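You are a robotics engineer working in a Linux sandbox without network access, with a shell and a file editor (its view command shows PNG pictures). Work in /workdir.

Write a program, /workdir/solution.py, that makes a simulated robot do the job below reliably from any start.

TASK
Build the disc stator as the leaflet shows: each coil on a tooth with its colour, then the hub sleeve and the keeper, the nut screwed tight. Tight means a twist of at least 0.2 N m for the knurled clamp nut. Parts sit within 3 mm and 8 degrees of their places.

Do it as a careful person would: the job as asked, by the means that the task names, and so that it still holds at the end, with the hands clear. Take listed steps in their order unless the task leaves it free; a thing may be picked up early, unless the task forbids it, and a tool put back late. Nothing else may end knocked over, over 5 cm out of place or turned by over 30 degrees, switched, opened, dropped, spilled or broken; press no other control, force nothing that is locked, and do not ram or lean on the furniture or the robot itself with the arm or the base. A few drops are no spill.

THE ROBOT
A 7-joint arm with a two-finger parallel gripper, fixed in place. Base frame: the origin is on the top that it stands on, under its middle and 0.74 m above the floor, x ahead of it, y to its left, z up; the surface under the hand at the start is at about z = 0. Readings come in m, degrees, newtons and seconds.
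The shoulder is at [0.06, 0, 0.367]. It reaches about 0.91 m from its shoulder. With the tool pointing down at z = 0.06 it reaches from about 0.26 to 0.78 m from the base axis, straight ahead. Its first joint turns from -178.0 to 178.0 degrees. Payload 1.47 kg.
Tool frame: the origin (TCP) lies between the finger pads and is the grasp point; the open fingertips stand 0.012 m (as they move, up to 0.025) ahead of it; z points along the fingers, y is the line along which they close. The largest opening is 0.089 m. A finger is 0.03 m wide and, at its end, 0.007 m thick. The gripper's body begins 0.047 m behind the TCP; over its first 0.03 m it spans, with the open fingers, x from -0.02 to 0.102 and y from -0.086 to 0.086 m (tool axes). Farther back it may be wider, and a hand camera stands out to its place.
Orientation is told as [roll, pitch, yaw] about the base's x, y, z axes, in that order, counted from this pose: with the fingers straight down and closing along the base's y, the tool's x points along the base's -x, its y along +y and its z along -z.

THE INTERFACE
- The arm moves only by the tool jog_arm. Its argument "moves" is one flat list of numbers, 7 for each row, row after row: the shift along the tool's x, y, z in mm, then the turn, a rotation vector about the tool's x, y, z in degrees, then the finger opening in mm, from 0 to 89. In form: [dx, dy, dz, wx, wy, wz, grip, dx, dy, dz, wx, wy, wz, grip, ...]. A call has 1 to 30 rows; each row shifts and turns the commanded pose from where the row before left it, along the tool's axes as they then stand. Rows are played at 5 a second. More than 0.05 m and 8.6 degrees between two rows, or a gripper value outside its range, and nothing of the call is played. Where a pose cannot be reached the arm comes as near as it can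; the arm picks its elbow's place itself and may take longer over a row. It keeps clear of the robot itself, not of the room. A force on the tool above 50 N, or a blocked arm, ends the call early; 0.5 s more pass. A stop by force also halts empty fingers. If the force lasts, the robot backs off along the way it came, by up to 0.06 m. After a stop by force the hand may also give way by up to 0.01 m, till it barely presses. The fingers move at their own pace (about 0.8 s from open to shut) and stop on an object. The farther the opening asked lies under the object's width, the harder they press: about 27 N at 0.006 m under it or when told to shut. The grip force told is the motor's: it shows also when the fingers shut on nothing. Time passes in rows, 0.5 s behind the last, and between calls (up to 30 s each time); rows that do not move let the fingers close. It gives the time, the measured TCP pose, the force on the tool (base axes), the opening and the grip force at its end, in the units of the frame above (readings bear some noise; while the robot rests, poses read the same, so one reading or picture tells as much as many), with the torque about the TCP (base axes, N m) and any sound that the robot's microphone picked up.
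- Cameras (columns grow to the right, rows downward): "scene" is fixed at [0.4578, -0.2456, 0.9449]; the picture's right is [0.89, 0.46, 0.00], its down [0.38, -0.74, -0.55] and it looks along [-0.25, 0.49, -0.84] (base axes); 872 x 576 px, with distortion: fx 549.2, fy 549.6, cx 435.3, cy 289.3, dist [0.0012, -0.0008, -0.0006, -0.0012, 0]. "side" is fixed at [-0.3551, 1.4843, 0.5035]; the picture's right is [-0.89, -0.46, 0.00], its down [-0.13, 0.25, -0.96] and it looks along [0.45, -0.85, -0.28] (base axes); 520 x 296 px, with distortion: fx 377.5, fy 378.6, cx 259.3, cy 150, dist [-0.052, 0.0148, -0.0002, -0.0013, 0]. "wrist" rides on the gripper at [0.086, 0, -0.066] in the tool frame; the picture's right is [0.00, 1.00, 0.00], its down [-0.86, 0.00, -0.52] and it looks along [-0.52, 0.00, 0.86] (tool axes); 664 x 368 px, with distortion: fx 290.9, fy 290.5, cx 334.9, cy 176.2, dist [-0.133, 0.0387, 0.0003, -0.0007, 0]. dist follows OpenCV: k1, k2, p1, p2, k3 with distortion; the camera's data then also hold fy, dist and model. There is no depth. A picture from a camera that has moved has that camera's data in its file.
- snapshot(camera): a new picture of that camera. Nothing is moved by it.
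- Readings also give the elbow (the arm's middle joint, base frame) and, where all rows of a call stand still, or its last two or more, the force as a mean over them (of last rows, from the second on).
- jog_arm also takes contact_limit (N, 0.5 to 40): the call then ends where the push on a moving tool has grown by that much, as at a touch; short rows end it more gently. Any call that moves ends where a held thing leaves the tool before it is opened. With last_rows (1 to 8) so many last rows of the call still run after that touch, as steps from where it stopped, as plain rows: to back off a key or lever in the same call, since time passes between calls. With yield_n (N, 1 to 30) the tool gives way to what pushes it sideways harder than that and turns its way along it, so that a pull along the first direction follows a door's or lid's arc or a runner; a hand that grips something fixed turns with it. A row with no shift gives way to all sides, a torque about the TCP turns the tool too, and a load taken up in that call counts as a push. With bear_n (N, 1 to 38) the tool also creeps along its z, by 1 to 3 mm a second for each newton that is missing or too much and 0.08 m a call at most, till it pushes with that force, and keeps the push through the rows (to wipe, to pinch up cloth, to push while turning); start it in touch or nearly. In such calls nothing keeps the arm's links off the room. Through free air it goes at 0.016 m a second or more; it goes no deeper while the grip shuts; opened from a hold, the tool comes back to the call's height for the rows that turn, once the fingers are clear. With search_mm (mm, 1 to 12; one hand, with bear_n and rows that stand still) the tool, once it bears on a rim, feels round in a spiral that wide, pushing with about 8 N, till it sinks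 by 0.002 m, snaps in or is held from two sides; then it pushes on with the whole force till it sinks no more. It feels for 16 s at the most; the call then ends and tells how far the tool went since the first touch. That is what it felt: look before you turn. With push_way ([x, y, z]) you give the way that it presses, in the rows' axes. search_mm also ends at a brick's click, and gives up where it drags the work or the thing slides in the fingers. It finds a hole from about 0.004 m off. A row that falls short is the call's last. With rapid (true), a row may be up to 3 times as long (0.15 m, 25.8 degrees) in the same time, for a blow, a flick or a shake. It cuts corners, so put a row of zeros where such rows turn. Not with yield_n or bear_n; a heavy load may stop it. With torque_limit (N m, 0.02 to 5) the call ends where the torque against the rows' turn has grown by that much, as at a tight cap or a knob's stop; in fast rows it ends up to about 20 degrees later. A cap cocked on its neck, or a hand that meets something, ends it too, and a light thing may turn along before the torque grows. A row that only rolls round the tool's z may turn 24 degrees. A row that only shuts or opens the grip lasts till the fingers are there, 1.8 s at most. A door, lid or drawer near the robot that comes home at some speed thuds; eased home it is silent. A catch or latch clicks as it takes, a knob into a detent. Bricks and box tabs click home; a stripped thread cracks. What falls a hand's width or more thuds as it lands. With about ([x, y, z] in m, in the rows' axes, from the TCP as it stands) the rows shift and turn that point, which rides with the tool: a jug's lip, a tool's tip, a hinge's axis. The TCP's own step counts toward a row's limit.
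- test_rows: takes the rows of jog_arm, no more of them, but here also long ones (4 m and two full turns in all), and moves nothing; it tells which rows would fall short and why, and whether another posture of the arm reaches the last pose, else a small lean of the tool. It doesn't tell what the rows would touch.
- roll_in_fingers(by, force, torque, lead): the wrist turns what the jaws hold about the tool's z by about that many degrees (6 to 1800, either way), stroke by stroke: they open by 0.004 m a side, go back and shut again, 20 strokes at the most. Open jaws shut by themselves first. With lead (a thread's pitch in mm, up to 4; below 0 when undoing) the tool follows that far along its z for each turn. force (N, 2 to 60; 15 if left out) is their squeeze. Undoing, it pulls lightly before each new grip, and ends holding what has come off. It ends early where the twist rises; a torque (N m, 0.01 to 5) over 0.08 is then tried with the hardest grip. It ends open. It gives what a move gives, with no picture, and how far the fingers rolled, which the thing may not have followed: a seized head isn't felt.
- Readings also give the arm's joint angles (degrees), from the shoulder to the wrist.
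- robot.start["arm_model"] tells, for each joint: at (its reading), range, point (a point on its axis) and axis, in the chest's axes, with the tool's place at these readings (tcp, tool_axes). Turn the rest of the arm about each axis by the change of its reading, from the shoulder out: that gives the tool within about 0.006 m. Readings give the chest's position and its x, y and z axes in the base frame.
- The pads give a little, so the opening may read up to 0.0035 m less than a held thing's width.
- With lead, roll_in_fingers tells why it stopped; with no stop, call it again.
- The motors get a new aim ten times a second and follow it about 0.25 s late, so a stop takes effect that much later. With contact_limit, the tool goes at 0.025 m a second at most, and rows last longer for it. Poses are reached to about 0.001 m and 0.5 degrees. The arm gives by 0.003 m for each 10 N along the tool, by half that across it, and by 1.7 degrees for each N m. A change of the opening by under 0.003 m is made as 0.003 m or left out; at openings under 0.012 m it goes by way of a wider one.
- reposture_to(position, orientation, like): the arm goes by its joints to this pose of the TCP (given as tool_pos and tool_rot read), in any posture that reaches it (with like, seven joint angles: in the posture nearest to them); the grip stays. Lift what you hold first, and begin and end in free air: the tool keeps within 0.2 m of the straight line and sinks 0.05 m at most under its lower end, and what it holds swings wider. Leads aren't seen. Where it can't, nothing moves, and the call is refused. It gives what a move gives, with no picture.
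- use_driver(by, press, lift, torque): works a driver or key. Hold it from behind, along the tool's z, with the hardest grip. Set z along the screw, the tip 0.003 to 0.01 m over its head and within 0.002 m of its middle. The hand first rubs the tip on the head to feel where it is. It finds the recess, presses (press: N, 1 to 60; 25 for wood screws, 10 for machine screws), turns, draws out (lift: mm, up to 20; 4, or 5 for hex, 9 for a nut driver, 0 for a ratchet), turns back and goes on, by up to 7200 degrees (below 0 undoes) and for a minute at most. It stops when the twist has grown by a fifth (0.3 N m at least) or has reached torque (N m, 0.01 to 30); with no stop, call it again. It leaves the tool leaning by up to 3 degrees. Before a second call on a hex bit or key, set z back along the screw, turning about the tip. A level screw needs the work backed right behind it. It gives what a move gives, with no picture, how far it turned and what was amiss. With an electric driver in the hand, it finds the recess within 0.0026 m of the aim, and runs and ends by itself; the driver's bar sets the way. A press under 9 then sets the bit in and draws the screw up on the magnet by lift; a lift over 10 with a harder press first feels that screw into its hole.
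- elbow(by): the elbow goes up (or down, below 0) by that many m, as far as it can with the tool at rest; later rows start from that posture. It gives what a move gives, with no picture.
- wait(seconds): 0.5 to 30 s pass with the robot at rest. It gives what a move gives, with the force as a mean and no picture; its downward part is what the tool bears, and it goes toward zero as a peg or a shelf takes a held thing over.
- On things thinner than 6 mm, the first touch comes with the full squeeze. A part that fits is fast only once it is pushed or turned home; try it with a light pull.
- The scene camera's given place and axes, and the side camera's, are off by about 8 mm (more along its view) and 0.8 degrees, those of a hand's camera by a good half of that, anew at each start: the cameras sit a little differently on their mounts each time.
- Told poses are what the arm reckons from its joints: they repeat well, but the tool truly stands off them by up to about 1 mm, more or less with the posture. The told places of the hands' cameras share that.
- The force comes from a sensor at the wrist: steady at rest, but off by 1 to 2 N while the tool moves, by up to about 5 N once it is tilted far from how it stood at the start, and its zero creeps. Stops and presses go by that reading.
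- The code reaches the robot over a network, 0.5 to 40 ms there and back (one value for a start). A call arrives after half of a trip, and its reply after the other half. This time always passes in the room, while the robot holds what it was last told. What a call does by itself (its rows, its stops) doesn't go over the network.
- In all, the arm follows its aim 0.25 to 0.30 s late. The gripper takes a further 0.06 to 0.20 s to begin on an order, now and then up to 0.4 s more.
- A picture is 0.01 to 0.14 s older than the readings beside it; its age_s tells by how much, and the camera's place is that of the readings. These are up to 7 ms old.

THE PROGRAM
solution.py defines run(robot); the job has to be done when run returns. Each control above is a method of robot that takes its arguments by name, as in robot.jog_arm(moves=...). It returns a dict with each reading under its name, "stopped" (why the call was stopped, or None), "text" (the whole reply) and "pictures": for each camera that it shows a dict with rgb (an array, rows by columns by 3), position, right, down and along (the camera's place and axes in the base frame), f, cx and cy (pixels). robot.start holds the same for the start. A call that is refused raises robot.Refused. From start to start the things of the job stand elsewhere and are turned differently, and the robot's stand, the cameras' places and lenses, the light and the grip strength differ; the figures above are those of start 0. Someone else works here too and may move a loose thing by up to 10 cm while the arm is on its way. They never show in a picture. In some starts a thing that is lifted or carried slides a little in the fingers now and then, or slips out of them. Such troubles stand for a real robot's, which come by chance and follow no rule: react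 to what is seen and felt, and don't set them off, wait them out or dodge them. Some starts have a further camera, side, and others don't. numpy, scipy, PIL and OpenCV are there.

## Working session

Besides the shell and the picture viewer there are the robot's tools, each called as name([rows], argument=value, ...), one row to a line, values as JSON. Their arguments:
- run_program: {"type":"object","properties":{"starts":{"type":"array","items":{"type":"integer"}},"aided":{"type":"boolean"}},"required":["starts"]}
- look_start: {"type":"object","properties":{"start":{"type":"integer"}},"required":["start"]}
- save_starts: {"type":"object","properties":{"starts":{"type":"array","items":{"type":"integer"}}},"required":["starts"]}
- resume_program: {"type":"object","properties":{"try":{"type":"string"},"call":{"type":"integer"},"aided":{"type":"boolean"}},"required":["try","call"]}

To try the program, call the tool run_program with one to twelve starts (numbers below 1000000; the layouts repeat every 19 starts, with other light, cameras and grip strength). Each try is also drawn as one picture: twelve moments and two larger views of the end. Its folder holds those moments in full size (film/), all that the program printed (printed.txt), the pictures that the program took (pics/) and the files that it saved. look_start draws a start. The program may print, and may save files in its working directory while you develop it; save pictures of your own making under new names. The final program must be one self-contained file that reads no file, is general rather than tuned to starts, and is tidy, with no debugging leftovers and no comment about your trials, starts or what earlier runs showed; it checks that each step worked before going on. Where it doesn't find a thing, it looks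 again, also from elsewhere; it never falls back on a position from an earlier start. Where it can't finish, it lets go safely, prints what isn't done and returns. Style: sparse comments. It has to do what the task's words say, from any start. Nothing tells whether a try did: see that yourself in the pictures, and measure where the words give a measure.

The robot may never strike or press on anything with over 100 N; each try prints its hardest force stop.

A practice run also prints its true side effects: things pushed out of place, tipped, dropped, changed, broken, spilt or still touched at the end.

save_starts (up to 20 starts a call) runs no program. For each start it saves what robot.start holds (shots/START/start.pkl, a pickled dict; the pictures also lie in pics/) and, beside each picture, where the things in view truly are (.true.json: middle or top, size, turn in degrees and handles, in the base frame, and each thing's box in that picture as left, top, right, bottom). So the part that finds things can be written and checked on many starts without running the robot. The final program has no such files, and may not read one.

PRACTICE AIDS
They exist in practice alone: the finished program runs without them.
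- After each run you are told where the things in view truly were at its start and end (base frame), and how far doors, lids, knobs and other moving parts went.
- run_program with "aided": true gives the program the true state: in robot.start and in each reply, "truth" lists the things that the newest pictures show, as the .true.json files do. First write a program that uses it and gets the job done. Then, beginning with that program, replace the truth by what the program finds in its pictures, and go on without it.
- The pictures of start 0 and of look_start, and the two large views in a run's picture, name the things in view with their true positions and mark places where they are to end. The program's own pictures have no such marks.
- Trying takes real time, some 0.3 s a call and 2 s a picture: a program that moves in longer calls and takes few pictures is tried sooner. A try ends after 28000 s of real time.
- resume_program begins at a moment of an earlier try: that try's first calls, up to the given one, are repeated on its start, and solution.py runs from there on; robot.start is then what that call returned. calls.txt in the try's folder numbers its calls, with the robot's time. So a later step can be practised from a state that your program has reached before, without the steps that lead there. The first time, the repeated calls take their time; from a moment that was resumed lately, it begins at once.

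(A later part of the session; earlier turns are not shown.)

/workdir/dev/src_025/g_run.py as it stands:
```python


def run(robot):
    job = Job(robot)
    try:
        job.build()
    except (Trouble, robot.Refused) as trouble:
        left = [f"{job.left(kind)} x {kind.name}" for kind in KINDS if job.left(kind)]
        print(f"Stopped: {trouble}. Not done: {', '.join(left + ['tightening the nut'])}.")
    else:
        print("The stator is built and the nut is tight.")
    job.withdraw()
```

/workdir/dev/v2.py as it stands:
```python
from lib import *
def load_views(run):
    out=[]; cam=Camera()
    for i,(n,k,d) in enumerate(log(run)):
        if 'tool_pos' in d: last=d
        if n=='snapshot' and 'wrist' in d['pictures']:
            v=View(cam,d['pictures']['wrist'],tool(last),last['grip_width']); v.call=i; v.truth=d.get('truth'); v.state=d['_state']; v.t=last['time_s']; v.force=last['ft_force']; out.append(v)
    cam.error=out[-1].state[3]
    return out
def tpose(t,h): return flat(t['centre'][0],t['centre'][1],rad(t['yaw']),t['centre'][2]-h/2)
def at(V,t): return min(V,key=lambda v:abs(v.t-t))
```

```bash
cd /workdir; sed -n 1,400p src/f_job.py
```

```text
# ---------------------------------------------------------------- the job

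LIFT = 0.03
GAP = 0.014
HOVER = 0.015
SETTLED = np.array([0.02, 0.02, 0.0005, 0.002, 0.002, 0.5])
GRIPPED = np.array([0.003, 0.003, 0.001, 0.015, 0.015, 0.15])
SLID = np.array([0.004, 0.004, 0.004, 0.06, 0.06, 0.15])
SEATED = np.array([0.001, 0.001, 0.01, 0.05, 0.05, 0.03])


class Job:
    def __init__(self, robot):
        self.robot, self.arm, self.camera, self.room = robot, Arm(robot), Camera(), Room()
        self.views = []
        self.teeth = [None] * 9
        self.refused = []
        self.leads = []
        self.dropped = set()
        self.adopted = []
        self.kind = self.held = self.grasp = None
        self.shortfall = None
        self.came_from = self.arm.pose

    # ------------------------------------------------------------ moving and looking

    def look(self):
        picture = self.robot.snapshot(camera="wrist")["pictures"]["wrist"]
        return View(self.camera, picture, self.arm.pose, self.arm.width)

    def scan(self):
        self.views.append(self.look())
        self.room.carve(self.views[-1])
        return self.views[-1]

    def travel(self, goal, opening=None, then=(), insist=False):
        """Moves the tool, by way of a fresh posture if the hand is empty and the present one does not serve.

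        To insist is to try a posture in which the shoulder trails behind, too."""
        arm, bearing = self.arm, polar_of(goal)[0]
        stands = [np.clip(bearing, rad(-120), rad(90))]
        if insist:
            stands.insert(int(abs(bearing) < rad(100)), stands[0] - np.copysign(rad(60), bearing))
        arm.raise_elbow()
        if self.kind is None:
            here = polar_of(arm.pose)[0]
            if arm.skew > rad(45 if abs(bearing - here) < rad(90) else 25):
                self.straighten(here)
            if abs(bearing - here) > rad(150):
                self.straighten((here + bearing) / 2)
            if arm.skew + 0.4 * abs(bearing - polar_of(arm.pose)[0]) > rad(50):
                self.straighten(stands.pop(0))
        while not self.move(goal, opening, then):
            if self.kind is not None or not stands or "another posture" not in (self.shortfall or ""):
                return False
            self.straighten(stands.pop(0))
        return True

    def straighten(self, bearing):
        """Renews the arm's posture in free air near this bearing."""
        bearing = np.clip(bearing, rad(-120), rad(90))
        poses = pose_at([[bearing + shift, *stand, 0, 0, 0] for shift in rad([0, -25, 25, -50, 50]) for stand in UPRIGHT])
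        poses = poses[self.room.clearance(poses, hand(self.arm.width)) > 0.04][:3]
        if any(map(self.move, poses)) or len(poses) and self.move(self.came_from) and any(map(self.move, poses)):
            self.arm.straighten()

    def move(self, goal, opening=None, then=()):
        """Takes the tool to a pose round all obstacles, provided that it can go on to the poses in then."""
        arm = self.arm
        opening = arm.width if opening is None else opening
        points = hand(max(opening, arm.width), self.kind, self.held)
        route = self.room.route(polar_of(arm.pose), polar_of(goal), points, self.kind is not None)
        if route is None:
            print("  no route")  # DEV
            self.shortfall = None
            return False
        legs = zip([polar_of(arm.pose), *route], route)
        poses = [pose for a, b in legs for pose in sweep(a, b, 0.25, rad(50))[1:]]
        self.shortfall = arm.shortfall((poses + list(then))[:30], opening)
        if self.shortfall:
            print("  short", self.shortfall[:110])  # DEV
            return False
        if self.kind is None:
            arm.opening = opening
        self.came_from = arm.pose
        for node in route:
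            before = polar_of(arm.pose)
            stopped = arm.swing(node)
            self.check_grip()
            if stopped or norm(arm.pose[:3, 3] - pose_at(node)[0, :3, 3]) > 0.01:
                arm.wary |= any(word in (stopped or "") for word in ("force", "blocked"))
                arm.swing(before)
                self.refused.append(goal)
                raise Trouble(f"the arm stopped on its way ({stopped})")
        return True

    def check_grip(self):
        if self.kind is not None and self.arm.width < self.arm.opening + 0.004:
            kind, self.kind, self.held = self.kind, None, None
            self.leads.append(self.arm.pose[:2, 3])
            self.dropped.add(kind)
            raise Trouble(f"the {kind.name} part slipped out of the fingers")

    def look_at(self, point, distance, twist=None):
        """Takes a picture of a point from about this distance, with the wrist near the given twist."""
        twist = np.clip(polar_of(self.arm.pose)[3], -2, 2) if twist is None else twist
        bearing = polar_of(frame(point))[0]
        options = []
        for change in rad([0, 25, -25, 50, -50, 90, -90, 130, -130]):
            for lean in rad([0, 20, -20, 40]):
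                for further in (0.0, 0.04, 0.09, 0.16, 0.24):
                    pose = pose_at([bearing, 0, 0, twist + change, lean, 0])[0]
                    sight = pose[:3, :3] @ (-0.37, 0, 0.93) * (distance + further)
                    pose[:3, 3] = point - sight - pose[:3, :3] @ CAMERA
                    options.append((abs(change) + 2 * abs(lean) + 8 * further, pose, sight))
        tries = 0
        for _, pose, sight in sorted(options, key=lambda option: option[0]):
            ray = point - np.linspace(0.2, 1, 20)[:, None] * sight
            if (pose[2, 3] > 0.08 and abs(polar_of(pose)[3]) < rad(135) and self.room.distance(ray, None).min() > 0.008
                    and self.room.clearance(pose, hand(0.07))[0] > 0.02):
                if self.travel(pose, 0.07):
                    return self.scan()
                tries += 1
                if tries == 4:
                    break
        return None

    # ------------------------------------------------------------ getting to know the table

    def survey(self, shift=0.0):
        """Sweeps the arm round at a height, looking down and outward, as far as the table goes."""
        stands = [[(0.36, 0.32, 12), (0.30, 0.38, 15), (0.22, 0.40, 18)],
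                  [(0.50, 0.36, 42), (0.43, 0.38, 45), (0.35, 0.42, 48)]]

        def visit(bearing):
            count = len(self.views)
            for choices in stands:
                for reach, height, lean in choices:
                    pose = pose_at([bearing, reach, height, 0, rad(lean), 0])[0]
                    if self.room.clearance(pose, hand(0.089))[0] > 0.03 and self.travel(pose, 0.089):
                        self.scan()
                        break
            stands.reverse()
            if len(self.views) > count or self.room.leaflet is None:
                self.room.find_leaflet()
            return len(self.views) > count

        home = polar_of(self.arm.pose)[0] + shift
        visit(home)
        for side in (1, -1) if home > 0 else (-1, 1):
            for bearing in home + side * rad(34) * np.arange(1, 8):
                spots = pose_at([[bearing, reach, 0, 0, 0, 0] for reach in np.linspace(0.22, 0.6, 20)])[:, :3, 3]
                if abs(bearing) > rad(135) or self.room.table[self.room.index(spots)].mean() < 0.1 or not visit(bearing):
                    break

    def calibrate(self):
        """Finds the disc, and from several views of its dots the camera's true mount and the teeth's colours."""
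        sightings = [(view, find_disc(view)) for view in self.views]
        disc = max((found for _, found in sightings), key=lambda found: found.quality)
        if disc.quality < 0.45:
            raise Trouble("the disc is not in sight")
        disc = self.room.disc = flat(*disc.pose[:2, 3], yaw_of(disc.pose))
        self.room.excuse(disc, DISC_RADIUS + 0.03)
        for twist, distance in ((0, 0.17), (110, 0.15), (40, 0.21), (-40, 0.14), (-110, 0.18)):
            view = self.look_at(disc[:3, 3] + (0, 0, TOOTH_TOP), distance, rad(twist))
            if view is not None:
                sightings.append((view, find_disc(view, disc, 0.12)))
        last = next(found.pose for _, found in reversed(sightings) if found.quality > 0.45)
        disc = flat(*last[:2, 3], yaw_of(last))
        sightings = [(view, fit_disc(view, same_turn(found.pose, disc), LOOSE)) for view, found in sightings
                     if found.quality > 0.45 and apart(found.pose, disc) < 0.02]
        spread = np.r_[[0.005] * 3, [0.01] * 3, 1.0, 1.0, 1.0]

        def misfits(x):
            pose = disc @ flat(*x[6:])
            return np.concatenate([misfit(view, found.edges, pose, view.told @ nudge(x[:6])) * found.edges[3]
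                                   for view, found in sightings] + [x / spread])

        start = least_squares(misfits, np.zeros(9), x_scale=1e-3).x
        result = least_squares(misfits, start, x_scale=1e-3, loss="cauchy", f_scale=0.7)
        self.camera.error = nudge(result.x[:6])
        self.room.disc = disc @ flat(*result.x[6:])
        colours = sum(dot_colours(view, self.room.disc) for view, _ in sightings)
        self.teeth = [COLOURS[i] for i in colours.argmax(1)]
        print("cal", len(sightings), np.round(result.x[:6] * 1000, 1), "%.2f" % np.median(abs(result.fun)), np.round(as_six(self.room.disc), 4)[[0, 1, 5]], "".join(t[0] for t in self.teeth))  # DEV
        if any(self.teeth.count(colour) != 3 for colour in COLOURS):
            raise Trouble("the teeth's colours are unclear")

    def redraw(self):
        """Draws the map anew from all views, with the calibrated camera."""
        self.room.free[:] = self.room.table[:] = False
        for view in self.views:
            self.room.carve(view)
        self.room.find_leaflet()
        self.room.excuse(self.room.disc, DISC_RADIUS + 0.03)

    def take_stock(self, views):
        """Adds the loose parts seen in these views to the known ones, as far as some are missing."""
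        seen = [part for view in views for kind in KINDS if self.missing(kind) for part in find_parts(view, kind)]
        for part in sorted(seen, key=lambda part: -part.score):
            if part.score > (0.62 if part.kind is SLEEVE else 0.45) and self.missing(part.kind) and self.is_new(part):
                self.room.parts.append(part)
                self.room.excuse(part.pose, part.kind.radius + 0.02)

    def is_new(self, found, but=None):
        return (apart(found.pose, self.room.disc) > DISC_RADIUS and norm(found.pose[:2, 3]) < 0.95
                and all(apart(found.pose, part.pose) > 0.025 for part in self.room.parts if part is not but))

    def unexplained(self):
        """Spots of the table within reach that no picture has shown bare, those most like a lone thing first."""
        room = self.room
        ground = np.dstack([room.cells, np.full(room.SIZE, 0.01)])
        hidden = cv2.morphologyEx((~room.free[0]).astype(np.uint8), cv2.MORPH_OPEN, np.ones((4, 4), np.uint8)) > 0
        away = norm(room.cells - room.disc[:2, 3], axis=2)
        hidden &= ~over_plate(room.cells, -0.02) & (norm(room.cells, axis=2) < 0.88) & (away < 0.7)
        if room.leaflet is not None:
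            hidden &= room.leaflet_distance(ground) > 0.005
        lone, spots = cv2.blur(room.table.astype(np.float32), (21, 21)) * hidden * np.minimum(1, 2.2 - 2.5 * away), []
        while lone.max() > 0.2 and len(spots) < 12:
            spots.append(room.cells[np.unravel_index(lone.argmax(), lone.shape)])
            lone[norm(room.cells - spots[-1], axis=2) < 0.09] = 0
        return spots

    def inspect(self, kind, spot, stands):
        """Looks at a spot from these (distance, twist) stands for as long as such a part is missing."""
        count = len(self.views)
        for distance, twist in stands:
            if self.missing(kind) and self.look_at(spot, distance, twist):
                self.take_stock(self.views[-1:])
                print("  search", kind.name, np.round(spot, 2), self.missing(kind))  # DEV
        return self.views[count:]

    def search(self, kind):
        """Looks for a part where one was last; if none is known, all round, then at what the map leaves open."""
        def unknown():
            return self.missing(kind) == self.left(kind) > 0

        doubtful = []
        while self.leads:
            spot = self.leads.pop()
            views = self.inspect(kind, np.r_[spot, 0.02], ((0.20, None), (0.38, rad(60)), (0.28, rad(-60))))
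            doubtful += self.find_fallen(kind, views, spot, 0.3)
        if unknown():
            count = len(self.views)
            self.survey(rad(17))
            self.take_stock(self.views[count:])
            doubtful += self.find_fallen(kind, self.views[count:], self.room.disc[:2, 3], 0.65)
        if unknown() and doubtful:
            self.adopt(max(doubtful, key=lambda part: part.score))
        for spot in self.unexplained() if unknown() else ():
            self.inspect(kind, np.r_[spot, 0.02], ((0.20, None),))
        if unknown():
            raise Lost(f"a {kind.name} part is nowhere to be seen")

    def find_fallen(self, kind, views, near, within):
        """Looks for a part that lies on its side, leans on something or rests on the disc; returns doubtful finds."""
        if not views or not self.missing(kind):
            return []

        def merit(part):
            on_disc = apart(part.pose, self.room.disc) < DISC_RADIUS + 0.01 and kind is not KEEPER
            tried = sum(norm(part.middle - other) < 0.01 for other in self.adopted)
            return part.score - 0.2 * on_disc - 0.1 * tried

        evidence, doubtful, visited = Evidence(views, kind, self.room), [], []
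        for rough in sorted(map(evidence.best, evidence.spots(near, within)), key=merit, reverse=True):
            print("  rough %.2f" % rough.score, np.round(rough.middle, 3), "%.0f" % np.degrees(tilt_of(rough.pose)))  # DEV
            if merit(rough) < 0.2 or len(visited) == 3 or any(norm(rough.middle - spot) < 0.02 for spot in visited):
                continue
            visited.append(rough.middle)
            views = self.inspect(kind, rough.middle, [(0.12, twist) for twist in rad([-115, 0, 115])])
            if views and self.missing(kind):
                close = Evidence(views, kind, self.room)
                part = max((close.best(rough.middle, seed) for seed in range(3)), key=lambda part: part.score)
                print("> fallen", kind.name, "%.2f" % part.score, np.round(part.middle, 3), "%.0f" % np.degrees(np.arccos(part.pose[2, 2])), self.arm.reply["time_s"])  # DEV
                part.score = merit(part)
                if part.score > 0.53:
                    self.adopt(part)
                elif part.score > 0.2:
                    doubtful.append(part)
            if not self.missing(kind):
                break
        return doubtful

    def adopt(self, part):
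        """Takes note of a fallen part, which may have dropped right onto its seat."""
        room, kind = self.room, part.kind
        self.adopted.append(part.middle)
        for slot in self.free_teeth(kind) if kind.coil else [0.0]:
            error = inverse(room.seat(kind, slot)) @ part.pose
            if norm(error[:2, 3]) < 0.003 and error[2, 3] < (0.012 if kind is NUT else 0.004) and tilt_of(error) < rad(8):
                if kind is not NUT:
                    self.confirm(kind, slot)
                room.fitted.append((kind, slot))
                return
        if not kind.coil:
            toward = np.array([0, 0, 1.0]) if tilt_of(part.pose) > rad(45) else room.disc[:3, 3] - part.middle
            part.pose = part.pose @ flat(0, 0, np.arctan2(toward @ part.pose[:3, 1], toward @ part.pose[:3, 0]))
        room.parts.append(part)
        room.excuse(part.pose, kind.radius + 0.02, levels=2)

    def free_teeth(self, kind):
        return [tooth for tooth in range(9) if self.teeth[tooth] == kind.name and (kind, tooth) not in self.room.fitted]

    def left(self, kind):
        return kind.count - sum(other is kind for other, _ in self.room.fitted)

    def missing(self, kind):
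        return self.left(kind) - sum(part.kind is kind for part in self.room.parts)

    # ------------------------------------------------------------ planning

    @staticmethod
    def let_go_height(kind, grasp):
        """How far above its seat a part is let go: fingers that would not fit between the teeth stay over them."""
        lowest = place(grasp.pose, hand(grasp.width))[:, 2].min()
        return 0.0 if grasp.plain else TOOTH_TOP + 0.001 - lowest - kind.seat

    def pick_strain(self, part, grasp, pose=None):
        pose = (part.pose if pose is None else pose) @ grasp.pose
        if (abs(polar_of(pose)[3]) > MAX_TWIST or self.was_refused(pose) or pose[2, 2] > -0.5 or abs(pose[2, 1]) > 0.7
                or place(pose, hand(grasp.width + GAP))[:, 2].min() < 0.002):
            return np.inf, None
        poses = np.array([backed(pose, LIFT * share) for share in (0, 0.5, 1)])
        daring = 0.002 if part and part.fallen else 0.0
        options = []
        for gap, extra in ((GAP, 0.0), (0.008, 0.4), (0.005, 0.8)):
            room = self.room.clearance(poses, hand(grasp.width + gap), disc="fine", skip=part).min()
            options.append((strain(pose, room + daring) + extra, grasp.width + gap))
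            if not -0.008 < room < 0.012:
                break
        return min(options)

    def put_strain(self, kind, grasp, slot):
        pose = raised(self.room.seat(kind, slot), self.let_go_height(kind, grasp)) @ grasp.pose
        if abs(polar_of(pose)[3]) > MAX_TWIST or self.was_refused(pose):
            return np.inf
        top = self.entry(kind) + 0.012 + grasp.pose[2, 3] - pose[2, 3]
        poses = np.array([raised(pose, top * share) for share in (0, 0.5, 1)])
        fallen = next((part for part in self.room.parts if part.fallen), None)
        room = self.room.clearance(poses, hand(grasp.width + 0.008, kind, inverse(grasp.pose)), disc=None, skip=fallen).min()
        return strain(pose, room) + grasp.awkward + 5 * self.room.hidden(poses[-1], place(self.room.disc, DOTS))

    @staticmethod
    def entry(kind):
        return TOOTH_TOP if kind.coil else STUD_TOP

    def was_refused(self, pose):
        return any(apart(pose, other) < 0.012 and norm(as_six(inverse(other) @ pose)[3:]) < 0.1 for other in self.refused)

    def plan_puts(self, kind):
        """For each grasp that serves to fit a part, its cost and the best slot."""
        if kind.coil:
            return {grasp: min((self.put_strain(kind, grasp, slot), slot) for slot in self.free_teeth(kind))
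                    for grasp in grasps(kind) if tilt_of(grasp.pose) < rad(35)}
        upright = [grasp for grasp in grasps(kind) if grasp.plain]
        cost, angle = min((self.put_strain(kind, upright[0], angle), angle) for angle in rad(np.arange(0, 360, 15)))
        return {grasp: (cost, angle + yaw_of(upright[0].pose) - yaw_of(grasp.pose)) for grasp in upright}

    def plan_pick(self, parts, puts):
        """The best (part, grasp, opening, slot), if any; the slot is None if the part has to be taken anew first."""
        best, easiest = (np.inf,), min(cost for cost, _ in puts.values())
        for part in parts:
            for grasp in sorted(grasps(part.kind) + tight_grasps(part.kind), key=lambda grasp: grasp.awkward):
                cost, slot = (np.inf, None) if part.fallen else puts.get(grasp, (np.inf, None))
                detour = easiest + 1.2 + 0.4 * grasp.awkward + 3 * part.staged + 1.5 * (grasp.awkward > 1.4)
                cost, slot = (cost, slot) if cost <= detour else (detour, None)
                cost += 0.3 * apart(part.pose, self.arm.pose)
                if cost < best[0]:
                    extra, opening = self.pick_strain(part, grasp)
                    if extra < np.inf:
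                        rest = resting(part.kind, grasp)
                        extra += np.inf if rest is None or rest[2, 2] < -0.5 else 7 * (1 - rest[2, 2])
                    if cost + extra < best[0]:
                        best = (cost + extra, part, grasp, opening, slot)
        return best[1:]

    # ------------------------------------------------------------ handling

    def pick(self, part, grasp, opening):
        arm, kind = self.arm, part.kind
        if not part.fallen and not shows_top(backed(part.pose @ grasp.pose, LIFT), part):
            self.recheck(part, self.look_at(part.pose[:3, 3], 0.15), 0.004)
        goal = part.pose @ grasp.pose
        if not self.travel(backed(goal, LIFT), opening, [goal], insist=True):
            self.refused.append(goal)
            raise Trouble(f"the arm cannot get at the {kind.name} part that way")
        if shows_top(arm.pose, part):
            self.recheck(part, self.look(), 0.008)
        goal = part.pose @ grasp.pose
        arm.line(backed(goal, LIFT - 0.005))
        try:
            if arm.line(goal, step=0.01, contact_limit=6):
                self.forget(part)
                raise Trouble(f"the fingers met something at the {kind.name} part")
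            if shows_top(arm.pose, part):
                self.recheck(part, self.look(), 0.0035, sure=True)
            held = inverse(arm.pose) @ part.pose
```

```bash
cd /workdir; sed -n 400,770p src/f_job.py; cat src/g_run.py src/z_hook.py src/y_drop.py
```

```text
            held = inverse(arm.pose) @ part.pose
            held[1, 3] = inverse(grasp.pose)[1, 3]
            arm.grip(kind.width - 0.012)
            print(" pick", kind.name, np.round(part.pose[:2, 3], 3), "%.0f/%.1f" % (np.degrees(tilt_of(grasp.pose)), grasp.awkward), "w", arm.width, "J7", arm.reply["joint angles"][6], "t", arm.reply["time_s"])  # DEV
            if not kind.width - 0.004 < arm.width < grasp.width + 0.004:
                arm.grip(opening)
                self.forget(part)
                raise Trouble(f"the fingers did not close properly on the {kind.name} part")
            self.room.parts.remove(part)
            self.kind, self.held, self.grasp = kind, held, grasp
        finally:
            arm.line(backed(arm.pose, LIFT))
        self.check_grip()

    def forget(self, part):
        self.room.parts.remove(part)
        self.leads.append(part.pose[:2, 3])

    def recheck(self, part, view, tolerance, sure=False):
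        """Brings a standing part's pose up to date; it is trouble if it has moved by more than the tolerance.

        Unless it is sure to be there, a part that does not show is looked for anew."""
        before = part.pose
        for within, least in ((0.012, 0.3), (0.12, 0.45)) if view else ():
            for found in find_parts(view, part.kind, before, within):
                if found.score > least and self.is_new(found, part):
                    part.pose = found.pose if part.kind.coil else flat(*found.pose[:2, 3], yaw_of(before))
                    if apart(part.pose, before) > tolerance or abs(yaw_of(inverse(before) @ part.pose)) > rad(12):
                        raise Trouble(f"the {part.kind.name} part is not where it was")
                    return
        if view and not sure:
            self.forget(part)
            raise Trouble(f"the {part.kind.name} part has gone")

    def shift(self, part):
        """Draws a part that offers no grip into the open, with the shut fingertips in its hole."""
        arm, room, kind, options = self.arm, self.room, part.kind, []
        if not part.fallen:
            self.recheck(part, self.look_at(part.pose[:3, 3], 0.18), 0.008)
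        body = place(raised(part.pose, 0.002), outline(kind))

        def strains(poses):
            free = [room.clearance(raised(poses, by), hand(0.0), disc="fine", skip=part) for by in (0.0, HOVER)]
            return np.array([strain(pose, least) for pose, least in zip(poses, np.minimum(*free))])

        starts = hooks(part)
        costs = strains(starts) + 2 * starts[:, 2, 2]
        starts, costs = starts[np.argsort(costs)[:30]], np.sort(costs)[:30]
        for shift in ring(0.08):
            way = np.vstack([body + share * shift for share in (0.25, 0.5, 0.75, 1.0)])
            blocked = room.distance(way, "fine", part).min() < 0.002 or not room.table[room.index(way)].any()
            after = flat(*(part.pose[:3, 3] + shift)[:2], yaw_of(part.pose))
            grip = 20 if blocked else min(self.pick_strain(part, grasp, after)[0] for grasp in grasps(kind)[::3])
            total = costs + min(grip, 10 + 10 * blocked) + strains(frame(shift) @ starts)
            options += [(cost, start, shift) for cost, start in zip(total, starts) if np.isfinite(cost)]
        tried = len(self.refused)
        for cost, start, shift in sorted(options, key=lambda option: option[0]):
            if len(self.refused) < tried + 6 and not self.was_refused(start):
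                self.refused.append(start)
                if self.travel(raised(start, HOVER), 0.0, [start, frame(shift) @ start]):
                    touched = arm.line(raised(start, -0.002), step=0.004, contact_limit=3)
                    print("> drag", np.round(start[:3, 3], 3), np.round(shift, 3), np.round(np.degrees(polar_of(start)[3:])), "%.1f %.4f" % (cost, arm.pose[2, 3] - start[2, 3]), arm.reply["ft_force"])  # DEV
                    arm.line(frame(shift - (0, 0, 0.001 * bool(touched))) @ arm.pose, step=0.008, contact_limit=10)
                    arm.line(raised(arm.pose, HOVER))
                    part.pose = frame(shift) @ part.pose
                    self.forget(part)
                    raise Trouble(f"the {kind.name} part offers no grip")
        self.forget(part)
        raise Trouble(f"there is no room to take the {kind.name} part")

    def measure_held(self, view):
        """Finds how the part sits in the fingers, in which it may have slid."""
        def attempt(x, z, spread):
            guess = view.tool @ frame((x, 0, z)) @ self.held
            return fit(view, contours(view, self.kind, guess), guess, spread)

        found = attempt(0, 0, GRIPPED)
        print("  held q %.2f" % found.quality, end="")  # DEV
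        if found.quality < 0.65:
            slid = max((attempt(x, z, SLID) for x in (0, -0.005, 0.005) for z in (0.001, 0.006)), key=lambda f: f.quality)
            found = slid if slid.quality > found.quality + 0.15 else found
            print("/%.2f" % slid.quality, end="")  # DEV
        print(np.round(as_six(inverse(view.tool @ self.held) @ found.pose) * ([1000] * 3 + [57.3] * 3), 1), end="")  # DEV
        if found.quality > 0.45:
            self.held = inverse(view.tool) @ found.pose
        view.hidden.append(place(view.tool @ self.held, outline(self.kind)))

    def measure_disc(self, view):
        """Brings the disc's pose up to date; tells whether it shows about where it was."""
        disc = self.room.disc
        found = fit_disc(view, disc, SETTLED)
        print(" disc q %.2f" % found.quality, np.round(as_six(inverse(disc) @ found.pose) * ([1000] * 3 + [57.3] * 3), 1)[[0, 1, 2, 5]])  # DEV
        if found.quality < 0.6 or apart(found.pose, disc) > 0.006:
            return False
        self.room.disc = flat(*found.pose[:2, 3], yaw_of(found.pose))
        return True

    def find_disc_again(self):
        old = self.room.disc
        for distance, twist in ((0.22, None), (0.30, 0.0), (0.25, rad(90)), (0.25, rad(-90))):
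            view = self.look_at(old[:3, 3] + (0, 0, TOOTH_TOP), distance, twist)
            found = find_disc(view, old, 0.14) if view else Fit(old)
            if found.quality > 0.45:
                pose = same_turn(flat(*found.pose[:2, 3], yaw_of(found.pose)), old)
                turns = [pose @ flat(0, 0, angle) for angle in wrap(TOOTH_ANGLES)]
                self.room.disc = max(turns, key=lambda disc: self.likeness(view, disc) - 0.01 * abs(yaw_of(inverse(old) @ disc)))
                return
        raise Trouble("the disc is not in sight")

    def likeness(self, view, disc):
        """How well the dots and the coils fitted so far agree with the disc standing so."""
        score = sum(COLOURS[i] == colour for i, colour in zip(dot_colours(view, disc).argmax(1), self.teeth))
        for kind, slot in self.room.fitted[:9]:
            rim = view.project(place(self.room.seat(kind, slot, disc), coil_edge(COIL_RIM / 2, kind.height)[0]))
            score += np.median(view.strength(kind.name, view.sample(view.rgb, rim))) > 0.1
        return score

    def aim(self, slot, above):
        """The tool pose that holds the part level, this far above its seat."""
        return raised(self.room.seat(self.kind, slot), above) @ inverse(self.held)

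    def insert(self, slot):
        arm, kind = self.arm, self.kind
        entry = self.entry(kind) - kind.seat
        final = entry - 0.003 if kind is NUT else self.let_go_height(kind, self.grasp)
        for sought in (False, True):
            if (self.put_strain(kind, self.grasp, slot) == np.inf
                    or not self.travel(self.aim(slot, entry + 0.012), then=[self.aim(slot, final)])):
                self.refused.append(self.aim(slot, final))
                raise Trouble("the arm cannot get to the disc that way")
            if self.measure() or sought:
                break
            self.find_disc_again()
        for offset in [(0, 0), (0, 0), (1.5, 0), (-1.5, 0), (0, 1.5), (0, -1.5)]:
            shift = frame((*np.multiply(offset, 0.001), 0))
            arm.line(shift @ self.aim(slot, entry + 0.005))
            self.check_grip()
            stopped = arm.line(shift @ self.aim(slot, final - 0.0005), step=0.004, contact_limit=5)
            self.check_grip()
            print("  in h %.1f" % (((arm.pose @ self.held)[2, 3] - kind.seat) * 1000), np.round(1000 * (inverse(self.room.seat(kind, slot)) @ arm.pose @ self.held)[:2, 3], 1), arm.reply["ft_force"], bool(stopped))  # DEV
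            if self.has_taken() if kind is NUT else not stopped or self.is_on() or self.feel_in():
                return
            arm.line(self.aim(slot, entry + 0.012))
            self.check_grip()
            self.measure()
        raise Trouble(f"the {kind.name} part does not go on")

    def measure(self):
        view = self.look()
        if self.kind is NUT and NUT in self.dropped:
            self.check_way_up(view)
        self.measure_held(view)
        return self.measure_disc(view)

    def check_way_up(self, view):
        """A nut that has been dropped may be upside down, which its collar gives away."""
        over = self.held @ frame((0, 0, NUT.height), FLIP)
        right, wrong = (fit(view, contours(view, NUT, pose), pose, GRIPPED).quality for pose in view.tool @ [self.held, over])
        print("  way up %.2f %.2f" % (right, wrong))  # DEV
        if right < 0.6 and wrong > max(0.4, right - 0.05):
            self.held, self.grasp = over, Grasp(inverse(over), NUT.width, 0.0)
            raise Trouble("the nut is upside down")

    def is_on(self):
        return (self.arm.pose @ self.held)[2, 3] < self.entry(self.kind) - 0.0048

    def feel_in(self):
        """Lets a part that rests on its tooth or stud feel round until it sinks."""
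        arm = self.arm
        arm.read(self.robot.jog_arm(moves=arm.rows([arm.pose] * 3, arm.opening), bear_n=7, search_mm=3,
                                    push_way=(-arm.pose[2, :3]).tolist()))
        self.check_grip()
        print("  felt h %.1f" % (((arm.pose @ self.held)[2, 3] - self.kind.seat) * 1000), arm.reply["ft_force"], (arm.reply["stopped"] or "")[:50], arm.reply["time_s"])  # DEV
        return self.is_on()

    def has_taken(self):
        """Turns the nut a little, pressed on the stud, and tells whether it then withstands a light pull."""
        arm = self.arm
        arm.screw(0.0015, rad(40))
        pressed = arm.reply["ft_force"][2]  # DEV
        arm.screw(-0.0035, 0.0)
        print("  pull", pressed, arm.reply["ft_force"][2])  # DEV
        self.check_grip()
        return arm.reply["ft_force"][2] < -4.0

    def let_go(self, gap, rise):
        arm = self.arm
        self.kind = self.held = None
        arm.grip(arm.width + gap)
        arm.line(raised(arm.pose, rise))

    def confirm(self, kind, slot):
        """Checks that a part that was let go lies on its seat; in doubt, presses it down and feels its height."""
        arm, seat, view = self.arm, self.room.seat(kind, slot), self.look()
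        found = fit(view, contours(view, kind, seat), seat, SEATED)
        error = inverse(seat) @ found.pose
        print("  seated q %.2f" % found.quality, np.round(as_six(error) * ([1000] * 3 + [57.3] * 3), 1))  # DEV
        if found.quality > 0.55 and error[2, 3] < 0.002 and tilt_of(error) < rad(4):
            return
        opening = kind.width - 0.010
        top = frame((0, 0, kind.height + tip_ahead(opening)))
        poses = [top @ frame(rotation=grasp.pose[:3, :3]) for grasp in grasps(kind) if grasp.plain]
        for pose in sorted((seat @ pose for pose in poses), key=lambda pose: abs(polar_of(pose)[3] - polar_of(arm.pose)[3])):
            above = raised(pose, self.entry(kind) + 0.03 - kind.seat - kind.height)
            if abs(polar_of(pose)[3]) < MAX_TWIST and self.travel(above, opening, [pose]):
                touched = arm.line(raised(pose, -0.005), step=0.004, contact_limit=8)
                height = arm.pose[2, 3] - pose[2, 3]
                print("  pressed %.1f" % (1000 * height), bool(touched))  # DEV
                arm.line(above)
                if touched and height < 0.002:
                    return
                self.leads.append(seat[:2, 3])
                raise Trouble(f"the {kind.name} part is not on its seat")

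    def set_aside(self, wanted):
        """Sets the held part down on a free spot, if it can upright and ready for the wanted grasp."""
        arm, room, kind, grasp = self.arm, self.room, self.kind, self.grasp
        space = room.open_table()[::4, ::4]
        spots, space = room.cells[::4, ::4][space > 0.03], space[space > 0.03]
        reach = norm(spots - SHOULDER[:2], axis=1)
        for part in room.parts:
            space = np.minimum(space, norm(spots - part.pose[:2, 3], axis=1) - part.kind.radius)
        costs = (norm(spots - arm.pose[:2, 3], axis=1) + norm(spots - room.disc[:2, 3], axis=1)
                 + 15 * np.maximum(0.05 + kind.radius - space, 0) + 5 * np.maximum(abs(reach - 0.45) - 0.12, 0))
        rest, options = resting(kind, grasp), []
        upright = rest[2, 2] > 0.99
        for i in np.argsort(costs)[:60:6]:
            for yaw in rad(np.arange(0, 360, 30)):
                pose = flat(*spots[i], yaw) @ rest
                cost = self.pick_strain(None, grasp, pose)[0]
                if kind.coil and upright:
                    cost += self.pick_strain(None, wanted, pose)[0]
                twist = abs(polar_of(pose @ grasp.pose)[3] - polar_of(arm.pose)[3])
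                if np.isfinite(cost):
                    options.append((costs[i] + cost + 0.2 * twist, pose))
        for _, pose in sorted(options, key=lambda option: option[0])[:8]:
            if self.travel(raised(pose, LIFT) @ inverse(self.held), then=[pose @ inverse(self.held)]):
                if shows_top(arm.pose, Part(kind, arm.pose @ self.held, fallen=not upright)):
                    self.measure_held(self.look())
                arm.line(raised(pose, 0.008) @ inverse(self.held))
                arm.line(raised(pose, -0.002) @ inverse(self.held), step=0.003, contact_limit=4)
                self.check_grip()
                self.let_go(GAP, LIFT)
                room.parts.append(Part(kind, pose, staged=True, fallen=not upright))
                if tilt_of(pose) > 0.1:
                    self.forget(room.parts[-1])
                return
        raise Trouble("there is no free spot on the table")

    def fit_part(self, kind):
        """Takes a part of this kind, a fallen one first, and fits it or sets it down for a better grip."""
        parts = [part for part in self.room.parts if part.kind is kind]
        parts = [part for part in parts if part.fallen] or parts
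        puts = self.plan_puts(kind)
        wanted = min(puts, key=lambda grasp: puts[grasp][0])
        if puts[wanted][0] == np.inf:
            self.refused.clear()
            raise Trouble(f"there is no room to fit a {kind.name} part")
        part, grasp, opening, slot = self.plan_pick(parts, puts) or self.shift(parts[0])
        self.pick(part, grasp, opening)
        if slot is None:
            self.set_aside(wanted)
            return
        self.insert(slot)
        if kind is NUT:
            self.let_go(0.012, 0.0)
        else:
            self.let_go(0.008, self.entry(kind) + 0.025 - kind.seat)
            self.confirm(kind, slot)
        self.room.fitted.append((kind, slot))

    def screw(self):
        """Runs the nut down, then tightens it with the hardest grip until it stands a twist of over 0.2 N m."""
        arm, opening = self.arm, NUT.width + 0.012
        home = polar_of(self.room.seat(NUT, 0.0) @ grasps(NUT)[0].pose) + (0, 0, 0.002, 0, 0, 0)
        arm.opening = opening
        for first, last in rad([(-88, 88), (-88, 0), (0, 88), (-40, 40), (-88, -40), (40, 88)]):
            start = np.r_[home[:3], first, 0, 0]
            poses = sweep(start, np.r_[home[:3], last, 0, 0], angle=rad(20))
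            if self.room.clearance(poses, hand(opening), disc=None).min() > 0.005 and not arm.shortfall(poses, opening):
                break
        limits, stage, turned = (0.15, 0.32, 0.32, 0.27, 0.24, 0.21), 0, 0.0
        while turned < rad(3600):
            arm.swing(start)
            arm.grip(0.0)
            if abs(arm.width - NUT.width) > 0.004:
                arm.grip(opening)
                raise Trouble("the nut is not between the fingers")
            print("  grip", arm.reply["grip_force"], arm.reply["ft_force"], end="")  # DEV
            angle, step = (min(last - first, rad(80)), rad(3)) if stage else (last - first, rad(8))
            stopped = arm.screw(0.0 if stage else NUT_PITCH * angle / (2 * np.pi), angle, step, torque_limit=limits[stage])
            print(" limit", limits[stage], "%.0f" % np.degrees(polar_of(arm.pose)[3]), arm.reply["ft_force"], arm.reply["moment"][2], (stopped or "")[:50])  # DEV
            arm.grip(opening)
            firm = "torque" in (stopped or "")
            if firm and stage >= 3:
                return
            stage = (stage + 1) % len(limits) if firm or stage else 0
            turned += angle
        raise Trouble("the nut is not tight")

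    # ------------------------------------------------------------ the whole

    def prepare(self):
        self.arm.unfold()
        self.scan()
        self.survey()
        self.persist(self.calibrate, lambda: self.survey(rad(17)), 3)
        self.redraw()
        self.take_stock(self.views)
        print([(p.kind.name[:3], round(float(p.score), 2)) for p in self.room.parts], self.room.leaflet is not None)  # DEV

    def persist(self, step, remedy, tries):
        for left in reversed(range(tries)):
            try:
                return step()
            except (Trouble, self.robot.Refused) as trouble:
                print("  TROUBLE", trouble, self.arm.reply["time_s"])  # DEV
                if not left or isinstance(trouble, Lost):
                    raise
                remedy()

    def recover(self):
        """Empties the hand after a mishap."""
        if self.room.leaflet is None:
            self.room.find_leaflet()
        if self.kind is not None:
            self.persist(lambda: self.kind is None or self.set_aside(self.grasp), lambda: None, 3)

    def add(self, kind):
        count = self.left(kind)
        for _ in range(5):
            if self.missing(kind):
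                self.search(kind)
            if self.left(kind) == count:
                self.fit_part(kind)
            if self.left(kind) < count:
                return
        raise Trouble(f"no grip on the {kind.name} part serves to fit it")

    def build(self):
        self.prepare()
        for kind in KINDS:
            for _ in range(kind.count):
                self.persist(lambda: self.add(kind), self.recover, 10)
        self.persist(self.screw, self.recover, 2)

    def withdraw(self):
        """Sets down what is still held and takes the hand clear."""
        arm = self.arm
        with suppress(Exception):
            self.recover()
        if self.kind is not None:
            arm.line(raised(arm.pose, -(arm.pose @ self.held)[2, 3]), step=0.004, contact_limit=4)
            self.let_go(0.008, LIFT)
        for rise in (0.12, 0.08, 0.04):
            poses = [raised(arm.pose, rise * share) for share in (0.5, 1.0)]
            if self.room.clearance(poses, hand(arm.width), disc=None).min() > 0.003:
                arm.line(poses[-1])
                break


def same_turn(pose, disc):
    """The disc pose turned by whole teeth so that it comes nearest to an earlier one."""
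    teeth = np.round(wrap(yaw_of(disc) - yaw_of(pose)) / TOOTH_ANGLES[1])
    return pose @ flat(0, 0, teeth * TOOTH_ANGLES[1])


def run(robot):
    job = Job(robot)
    try:
        job.build()
    except Exception as trouble:
        import traceback; print(">" * (not isinstance(trouble, Trouble)) + traceback.format_exc()[-600:])  # DEV
        left = [f"{job.left(kind)} x {kind.name}" for kind in KINDS if job.left(kind)]
        print(f"Stopped: {trouble}. Not done: {', '.join(left + ['tightening the nut'])}.")
    else:
        print("The stator is built and the nut is tight.")
    with suppress(robot.Refused):
        job.withdraw()


import pickle as _pickle, time as _time
_JOBS = []
_init = Job.__init__
def _init2(self, robot): _JOBS.append(self); self.kind = self.held = None; _init(self, robot)
Job.__init__ = _init2
class _Recorder:
    def __init__(s, robot):
        s._r = robot; s.Refused = robot.Refused; s.start = robot.start; s._f = open('log.pkl', 'wb'); s._save('start', {}, robot.start)
    def _save(s, name, k, d):
        d = dict(d)
        if _JOBS: j = _JOBS[-1]; d['_state'] = (j.kind and j.kind.name, j.held, j.room.disc, j.camera.error)
        if d.get('pictures'):
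            d['pictures'] = {c: {**p, 'rgb': cv2.imencode('.png', np.asarray(p['rgb']))[1]} for c, p in d['pictures'].items()}
        _pickle.dump((name, k, d), s._f); s._f.flush()
    def __getattr__(s, name):
        def call(**k):
            try: d = getattr(s._r, name)(**k)
            except s.Refused as e:
                s._save(name, k, {'refused': str(e)}); raise
            s._save(name, k, d); return d
        return call
_run = run
_out = open('dev.txt', 'w'); _print = print
def print(*a, **k):
    _print(*a, file=_out, flush=True, **k)
    if a and isinstance(a[0], str) and a[0].startswith(('Stopped', 'The st', 'real', '>')): _print(*a)
def run(robot):
    import os; print('cwd', os.getcwd())
    t = _time.time(); c = _time.process_time()
    try: _run(_Recorder(robot))
    finally: print('real %.0f s, cpu %.0f s' % (_time.time() - t, _time.process_time() - c))


_rng = np.random.default_rng()
import os as _os, re as _re
_m = _re.search(r"start(\d+)", _os.getcwd()); _S = int(_m.group(1)) if _m else -1
_P = {"coil": 0.08, "other": 0.8} if _S >= 1000 else {"coil": 0, "other": 0}
_dropped = {}
_insert, _swing = Job.insert, Arm.swing
def _insert2(self, slot):
    key = len(self.room.fitted)
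    self.arm._drop = (self, _rng.uniform(0.0, 0.16)) if _rng.random() < _P["coil" if self.kind.coil else "other"] and _dropped.get(key, 0) < (2 if self.kind is NUT else 1) else None
    try: return _insert(self, slot)
    finally: self.arm._drop = None
def _swing2(self, polar):
    if getattr(self, "_drop", None):
        job, r = self._drop
        r = max(r, 0.065) if job.kind.coil else r
        poses = sweep(polar_of(self.pose), polar)[1:]
        near = [i for i, p in enumerate(poses) if apart(p, job.room.disc) < r + 0.005]
        if near:
            self._drop = None; _dropped[len(job.room.fitted)] = _dropped.get(len(job.room.fitted), 0) + 1
            i = near[0]
            rows = self.rows([self.pose, *poses[:i + 2]], self.opening)
            for k in range(i, len(rows) // 7): rows[7 * k + 6] = 1000 * self.width + 12
            rows += [0, 0, 0, 0, 0, 0, 1000 * self.width + 12] * 2
            self.read(self.robot.jog_arm(moves=rows)); self.grip(self.opening)
            t = [(x["centre"], x["tilt"]) for x in self.robot.snapshot(camera="scene").get("truth", []) if job.kind.name in x["name"]]
            print("> DROP", job.kind.name, "r %.3f" % apart(self.pose, job.room.disc), [x for x in t if 3 < x[1] < 177 or x[0][2] > 0.024][:2], self.reply["time_s"])
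            return "dropped"
    return _swing(self, polar)
Job.insert, Arm.swing = _insert2, _swing2
```

```bash
cd /workdir; cat dev/replay.py dev/lib.py dev/x13.py dev/ed.py; tail -60 runs/026_start166/dev.txt | cut -c1-200
```

```text
from v2 import *
import types, io, contextlib, core
class End(BaseException): pass
class Fake:
    class Refused(Exception): pass
    def __init__(s,L,upto): s.L=L; s.i=0; s.start=L[0][2]; s.upto=upto or len(L)-1
    def __getattr__(s,name):
        def call(**k):
            s.i+=1
            if s.i>s.upto: raise End()
            n,kk,d=s.L[s.i]; assert n==name,(s.i,n,name)
            if 'refused' in d: raise s.Refused(d['refused'])
            return d
        return call
def replay(run,upto=None):
    """job state of that run just before call upto+1, re-dressed in the present classes"""
    src=open(glob.glob(f'/workdir/runs/{run}*/solution.py')[0]).read().split('import pickle as _pickle')[0].split('_rng = np.random')[0]
    m=types.ModuleType('old'); sys.modules['old']=m; exec(compile(src,'old','exec'),m.__dict__)
    fake=Fake(log(run),upto); job=m.Job(fake); sw=m.Arm.swing
    def swing(self,polar):
        L=fake.L[fake.i+1:fake.i+4]
        if len(L)==3 and L[2][0]=='snapshot' and L[2][1].get('camera')=='scene' and L[1][0]=='jog_arm':
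            self.read(fake.jog_arm()); self.read(fake.jog_arm()); fake.snapshot(); return 'dropped'
        return sw(self,polar)
    m.Arm.swing=swing
    try:
        with contextlib.redirect_stdout(io.StringIO()): job.build()
    except End: pass
    except m.Trouble as t: print('trouble',t)
    K={k.name:k for k in KINDS}
    job.__class__=Job; job.room.__class__=Room; job.arm.__class__=Arm; job.camera.__class__=Camera
    for v in job.views: v.__class__=View
    job.room.parts=[Part(K[p.kind.name],p.pose,p.score,p.staged,getattr(p,'fallen',False)) for p in job.room.parts]
    job.room.fitted=[(K[k.name],s) for k,s in getattr(job.room,"fitted",[])]; job.kind=job.kind and K[job.kind.name]; job.room.gaps=None
    return job
import pickle, glob, sys, json, numpy as np, cv2
def load(parts='a b c d e f g'):
    src=''.join(open(f).read() for p in parts.split() for f in sorted(glob.glob(f'/workdir/src/{p}_*.py')))
    open('/workdir/dev/core.py','w').write(src)
load()
sys.path.insert(0,'/workdir/dev')
from core import *
from cam import start, truth, show, grid
def log(run):
    f=open(glob.glob(f'/workdir/runs/{run}*/log.pkl')[0],'rb'); out=[]
    while True:
        try: n,k,d=pickle.load(f)
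        except EOFError: return out
        for p in (d.get('pictures') or {}).values(): p['rgb']=cv2.imdecode(p['rgb'],1)
        out.append((n,k,d))
def tool(d): return frame(d['tool_pos'],Rotation.from_euler('xyz',d['tool_rot'],degrees=True).as_matrix()@np.diag([-1.,1,-1]))
def views(run,cam=None):
    cam=cam or Camera(); out=[]
    for i,(n,k,d) in enumerate(log(run)):
        if 'tool_pos' in d: last=d
        if n=='snapshot' and 'wrist' in d['pictures']:
            v=View(cam,d['pictures']['wrist'],tool(last),last['grip_width']); v.call=i; v.truth=d.get('truth'); out.append(v)
    return out
def roommap(room):
    im=np.zeros(room.SIZE+(3,),np.float32)
    for f in room.free: im+=f[...,None]*np.array([25,40,25])
    P=np.dstack([room.cells,np.zeros(room.SIZE)])
    if room.leaflet is not None:
        d=room.leaflet_distance(P); im[(d<0.0)&(d>-0.007)]=(255,0,0)
    o=np.maximum(PLATE[0,:2]-room.cells,room.cells-PLATE[1,:2]).max(2); im[abs(o)<0.003]=(0,0,255)
    return np.ascontiguousarray(im[::-1,::-1])
def calib(run):
    import re
    line=[l for l in open(glob.glob(f'/workdir/runs/{run}*/printed.txt')[0]) if l.startswith('cal')][-1]
    a=[np.array(x.split(),float) for x in re.findall(r'\[([^\]]*)\]',line)]
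    cam=Camera(); cam.error=nudge(a[0]/1000); return cam,flat(*a[1])
def draw(v,faces,pose,zoom=3,size=(330,230),edges=None,mask=False):
    P=np.vstack([p for f in faces for p,_ in f]); u=v.project(place(pose,P)); c=u.mean(0)
    rgb=v.rgb+(1-v.clear())[...,None]*np.float32([20,0,0])*mask
    w,h=size; o=c-np.array([w,h])/zoom/2*2
    M=np.array([[zoom,0,-o[0]*zoom],[0,zoom,-o[1]*zoom]]); im=cv2.warpAffine(rgb,M,(2*w,2*h),flags=cv2.INTER_CUBIC)
    for q in (u-o)*zoom: cv2.circle(im,(int(round(q[0])),int(round(q[1]))),1,(255,255,255),-1)
    if edges:
        for q,wt in zip((edges[1]-o)*zoom,edges[3]):
            if wt>0.1: cv2.circle(im,(int(round(q[0])),int(round(q[1]))),1,(0,255,0),-1)
    return im
from replay import *
job=replay('025_start148',16)
im=roommap(job.room)
print(len(job.views), job.room.leaflet is not None)
ims=[cv2.resize(v.rgb,(400,222)) for v in job.views]
im=cv2.resize(im,(800,720),interpolation=cv2.INTER_NEAREST)
side=np.vstack(ims+[np.zeros((1,400,3),np.float32)]); side=cv2.resize(side,(324,720))
cv2.imwrite('/workdir/v/a.png',np.hstack([im,side*1.5])[...,::-1])
import os; os.chdir('/workdir/src')
def sub(f,a,b,n=1):
    s=open(f).read(); assert s.count(a)>=1,(f,a); open(f,'w').write(s.replace(a,b) if n==0 else s.replace(a,b,n))
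def between(f,a,b,new):
    s=open(f).read(); i=s.index(a); j=s.index(b,i) if b else len(s); open(f,'w').write(s[:i]+new+s[j:])
  in h 21.0 [-0.2  0.2] [-0.6, 0.1, 0.5] True
  felt h 0.4 [-0.1, -0.1, 0.3] stopped in row 2: it sank and bears again, or is h 163.8
  seated q 0.88 [-0.3  0.6  1.3 -0.3 -0.1  0.2]
 pick yellow [ 0.177 -0.173] 8/1.0 w 0.0465 J7 -14.0 t 172.7
  held q 0.80[-0.1  0.3  0.5  0.2  0.2 -0.6] disc q 1.00 [-1.2  0.1  0.4 -0. ]
  in h 16.7 [-0.4  0. ] [-0.5, 0.3, -0.7] False
  seated q 0.66 [ 0.4 -0.2  0.8  0.6 -0.3 -0. ]
  short row 4 (row 4: the arm would meet the robot's body; short by 0.016 m and 0.0 degrees; another posture of the ar
  straighten [ -8.   0.  17. 110.   0.  70.  -0.] [ -8.   0.  17. 110.   0.  70.  -0.] 
  short row 3, 4 (row 3: the arm would meet the robot's body; short by 0.032 m and 8.0 degrees; another posture of the
  short row 3, 4 (row 3: the arm would meet the robot's body; short by 0.016 m and 0.0 degrees; another posture of the
  straighten [ -9.   0.  16. 110.  -0.  70.   0.] [ -9.   0.  16. 110.  -0.  70.   0.] 
  short row 3, 4 (row 3: the arm would meet the robot's body; short by 0.02 m and 0.0 degrees; another posture of the 
  short row 4, 5 (row 4: the arm would meet the robot's body; short by 0.016 m and 1.0 degrees; another posture of the
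  straighten [ -9.   0.  16. 110.   0.  70.  -0.] [ -9.   0.  16. 110.  -0.  70.   0.] 
  short row 4, 5 (row 4: the arm would meet the robot's body; short by 0.016 m and 1.0 degrees; another posture of the
  no route
  short row 4, 5, 6 (row 4: the arm would meet the robot's body; short by 0.04 m and 0.0 degrees; another posture of t
  straighten [-10.  -0.  15. 110.   0.  70.  -0.] [-10.  -0.  15. 110.  -0.  70.   0.] 
  short row 4, 5, 6 (row 4: the arm would meet the robot's body; short by 0.04 m and 0.0 degrees; another posture of t
  TROUBLE there is no room to take the yellow part 203.5
  search yellow [0.16 0.07 0.02] 0
  short row 4, 5, 6 (row 4: the arm would meet the robot's body; short by 0.045 m and 0.0 degrees; another posture of 
  straighten [ -9.  -0.  15. 110.   0.  70.   0.] [ -9.  -0.  15. 110.   0.  70.  -0.] 
  short row 4, 5, 6 (row 4: the arm would meet the robot's body; short by 0.044 m and 0.0 degrees; another posture of 
  TROUBLE there is no room to take the yellow part 215.1
  search yellow [0.16 0.07 0.02] 0
  TROUBLE there is no room to take the yellow part 220.5
  search yellow [0.16 0.07 0.02] 0
  TROUBLE there is no room to take the yellow part 226.2
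  search yellow [0.16 0.07 0.02] 0
  TROUBLE there is no room to take the yellow part 231.9
  search yellow [0.16 0.07 0.02] 0
  short row 3, 4, 5, 6 (row 3: the arm would meet the robot's body; short by 0.006 m and 5.0 degrees; another posture 
  straighten [-11.   0.  15. 110.   0.  70.   0.] [-11.   0.  15. 110.   0.  70.  -0.] 
  short row 4, 5, 6 (row 4: the arm would meet the robot's body; short by 0.031 m and 9.0 degrees; another posture of 
  TROUBLE there is no room to take the yellow part 245.7
  search yellow [0.16 0.07 0.02] 0
  TROUBLE there is no room to take the yellow part 251.1
  search yellow [0.16 0.07 0.02] 0
  TROUBLE there is no room to take the yellow part 257.5
  search yellow [0.16 0.07 0.02] 0
  TROUBLE there is no room to take the yellow part 263.4
  search yellow [0.16 0.07 0.02] 0
  TROUBLE there is no room to take the yellow part 269.2
y", line 1872, in <lambda>
    self.persist(lambda: self.add(kind), self.recover, 10)
                         ~~~~~~~~^^^^^^
  File "solution.py", line 1863, in add
    self.fit_part(kind)
    ~~~~~~~~~~~~~^^^^^^
  File "solution.py", line 1787, in fit_part
    part, grasp, opening, slot = self.plan_pick(parts, puts) or self.shift(parts[0])
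                                                                ~~~~~~~~~~^^^^^^^^^^
  File "solution.py", line 1597, in shift
    raise Trouble(f"there is no room to take the {kind.name} part")
<run_path>.Trouble: there is no room to take the yellow part

Stopped: there is no room to take the yellow part. Not done: 1 x yellow, 3 x blue, 1 x sleeve, 1 x keeper, 1 x nut, tightening the nut.
real 306 s, cpu 78 s
```

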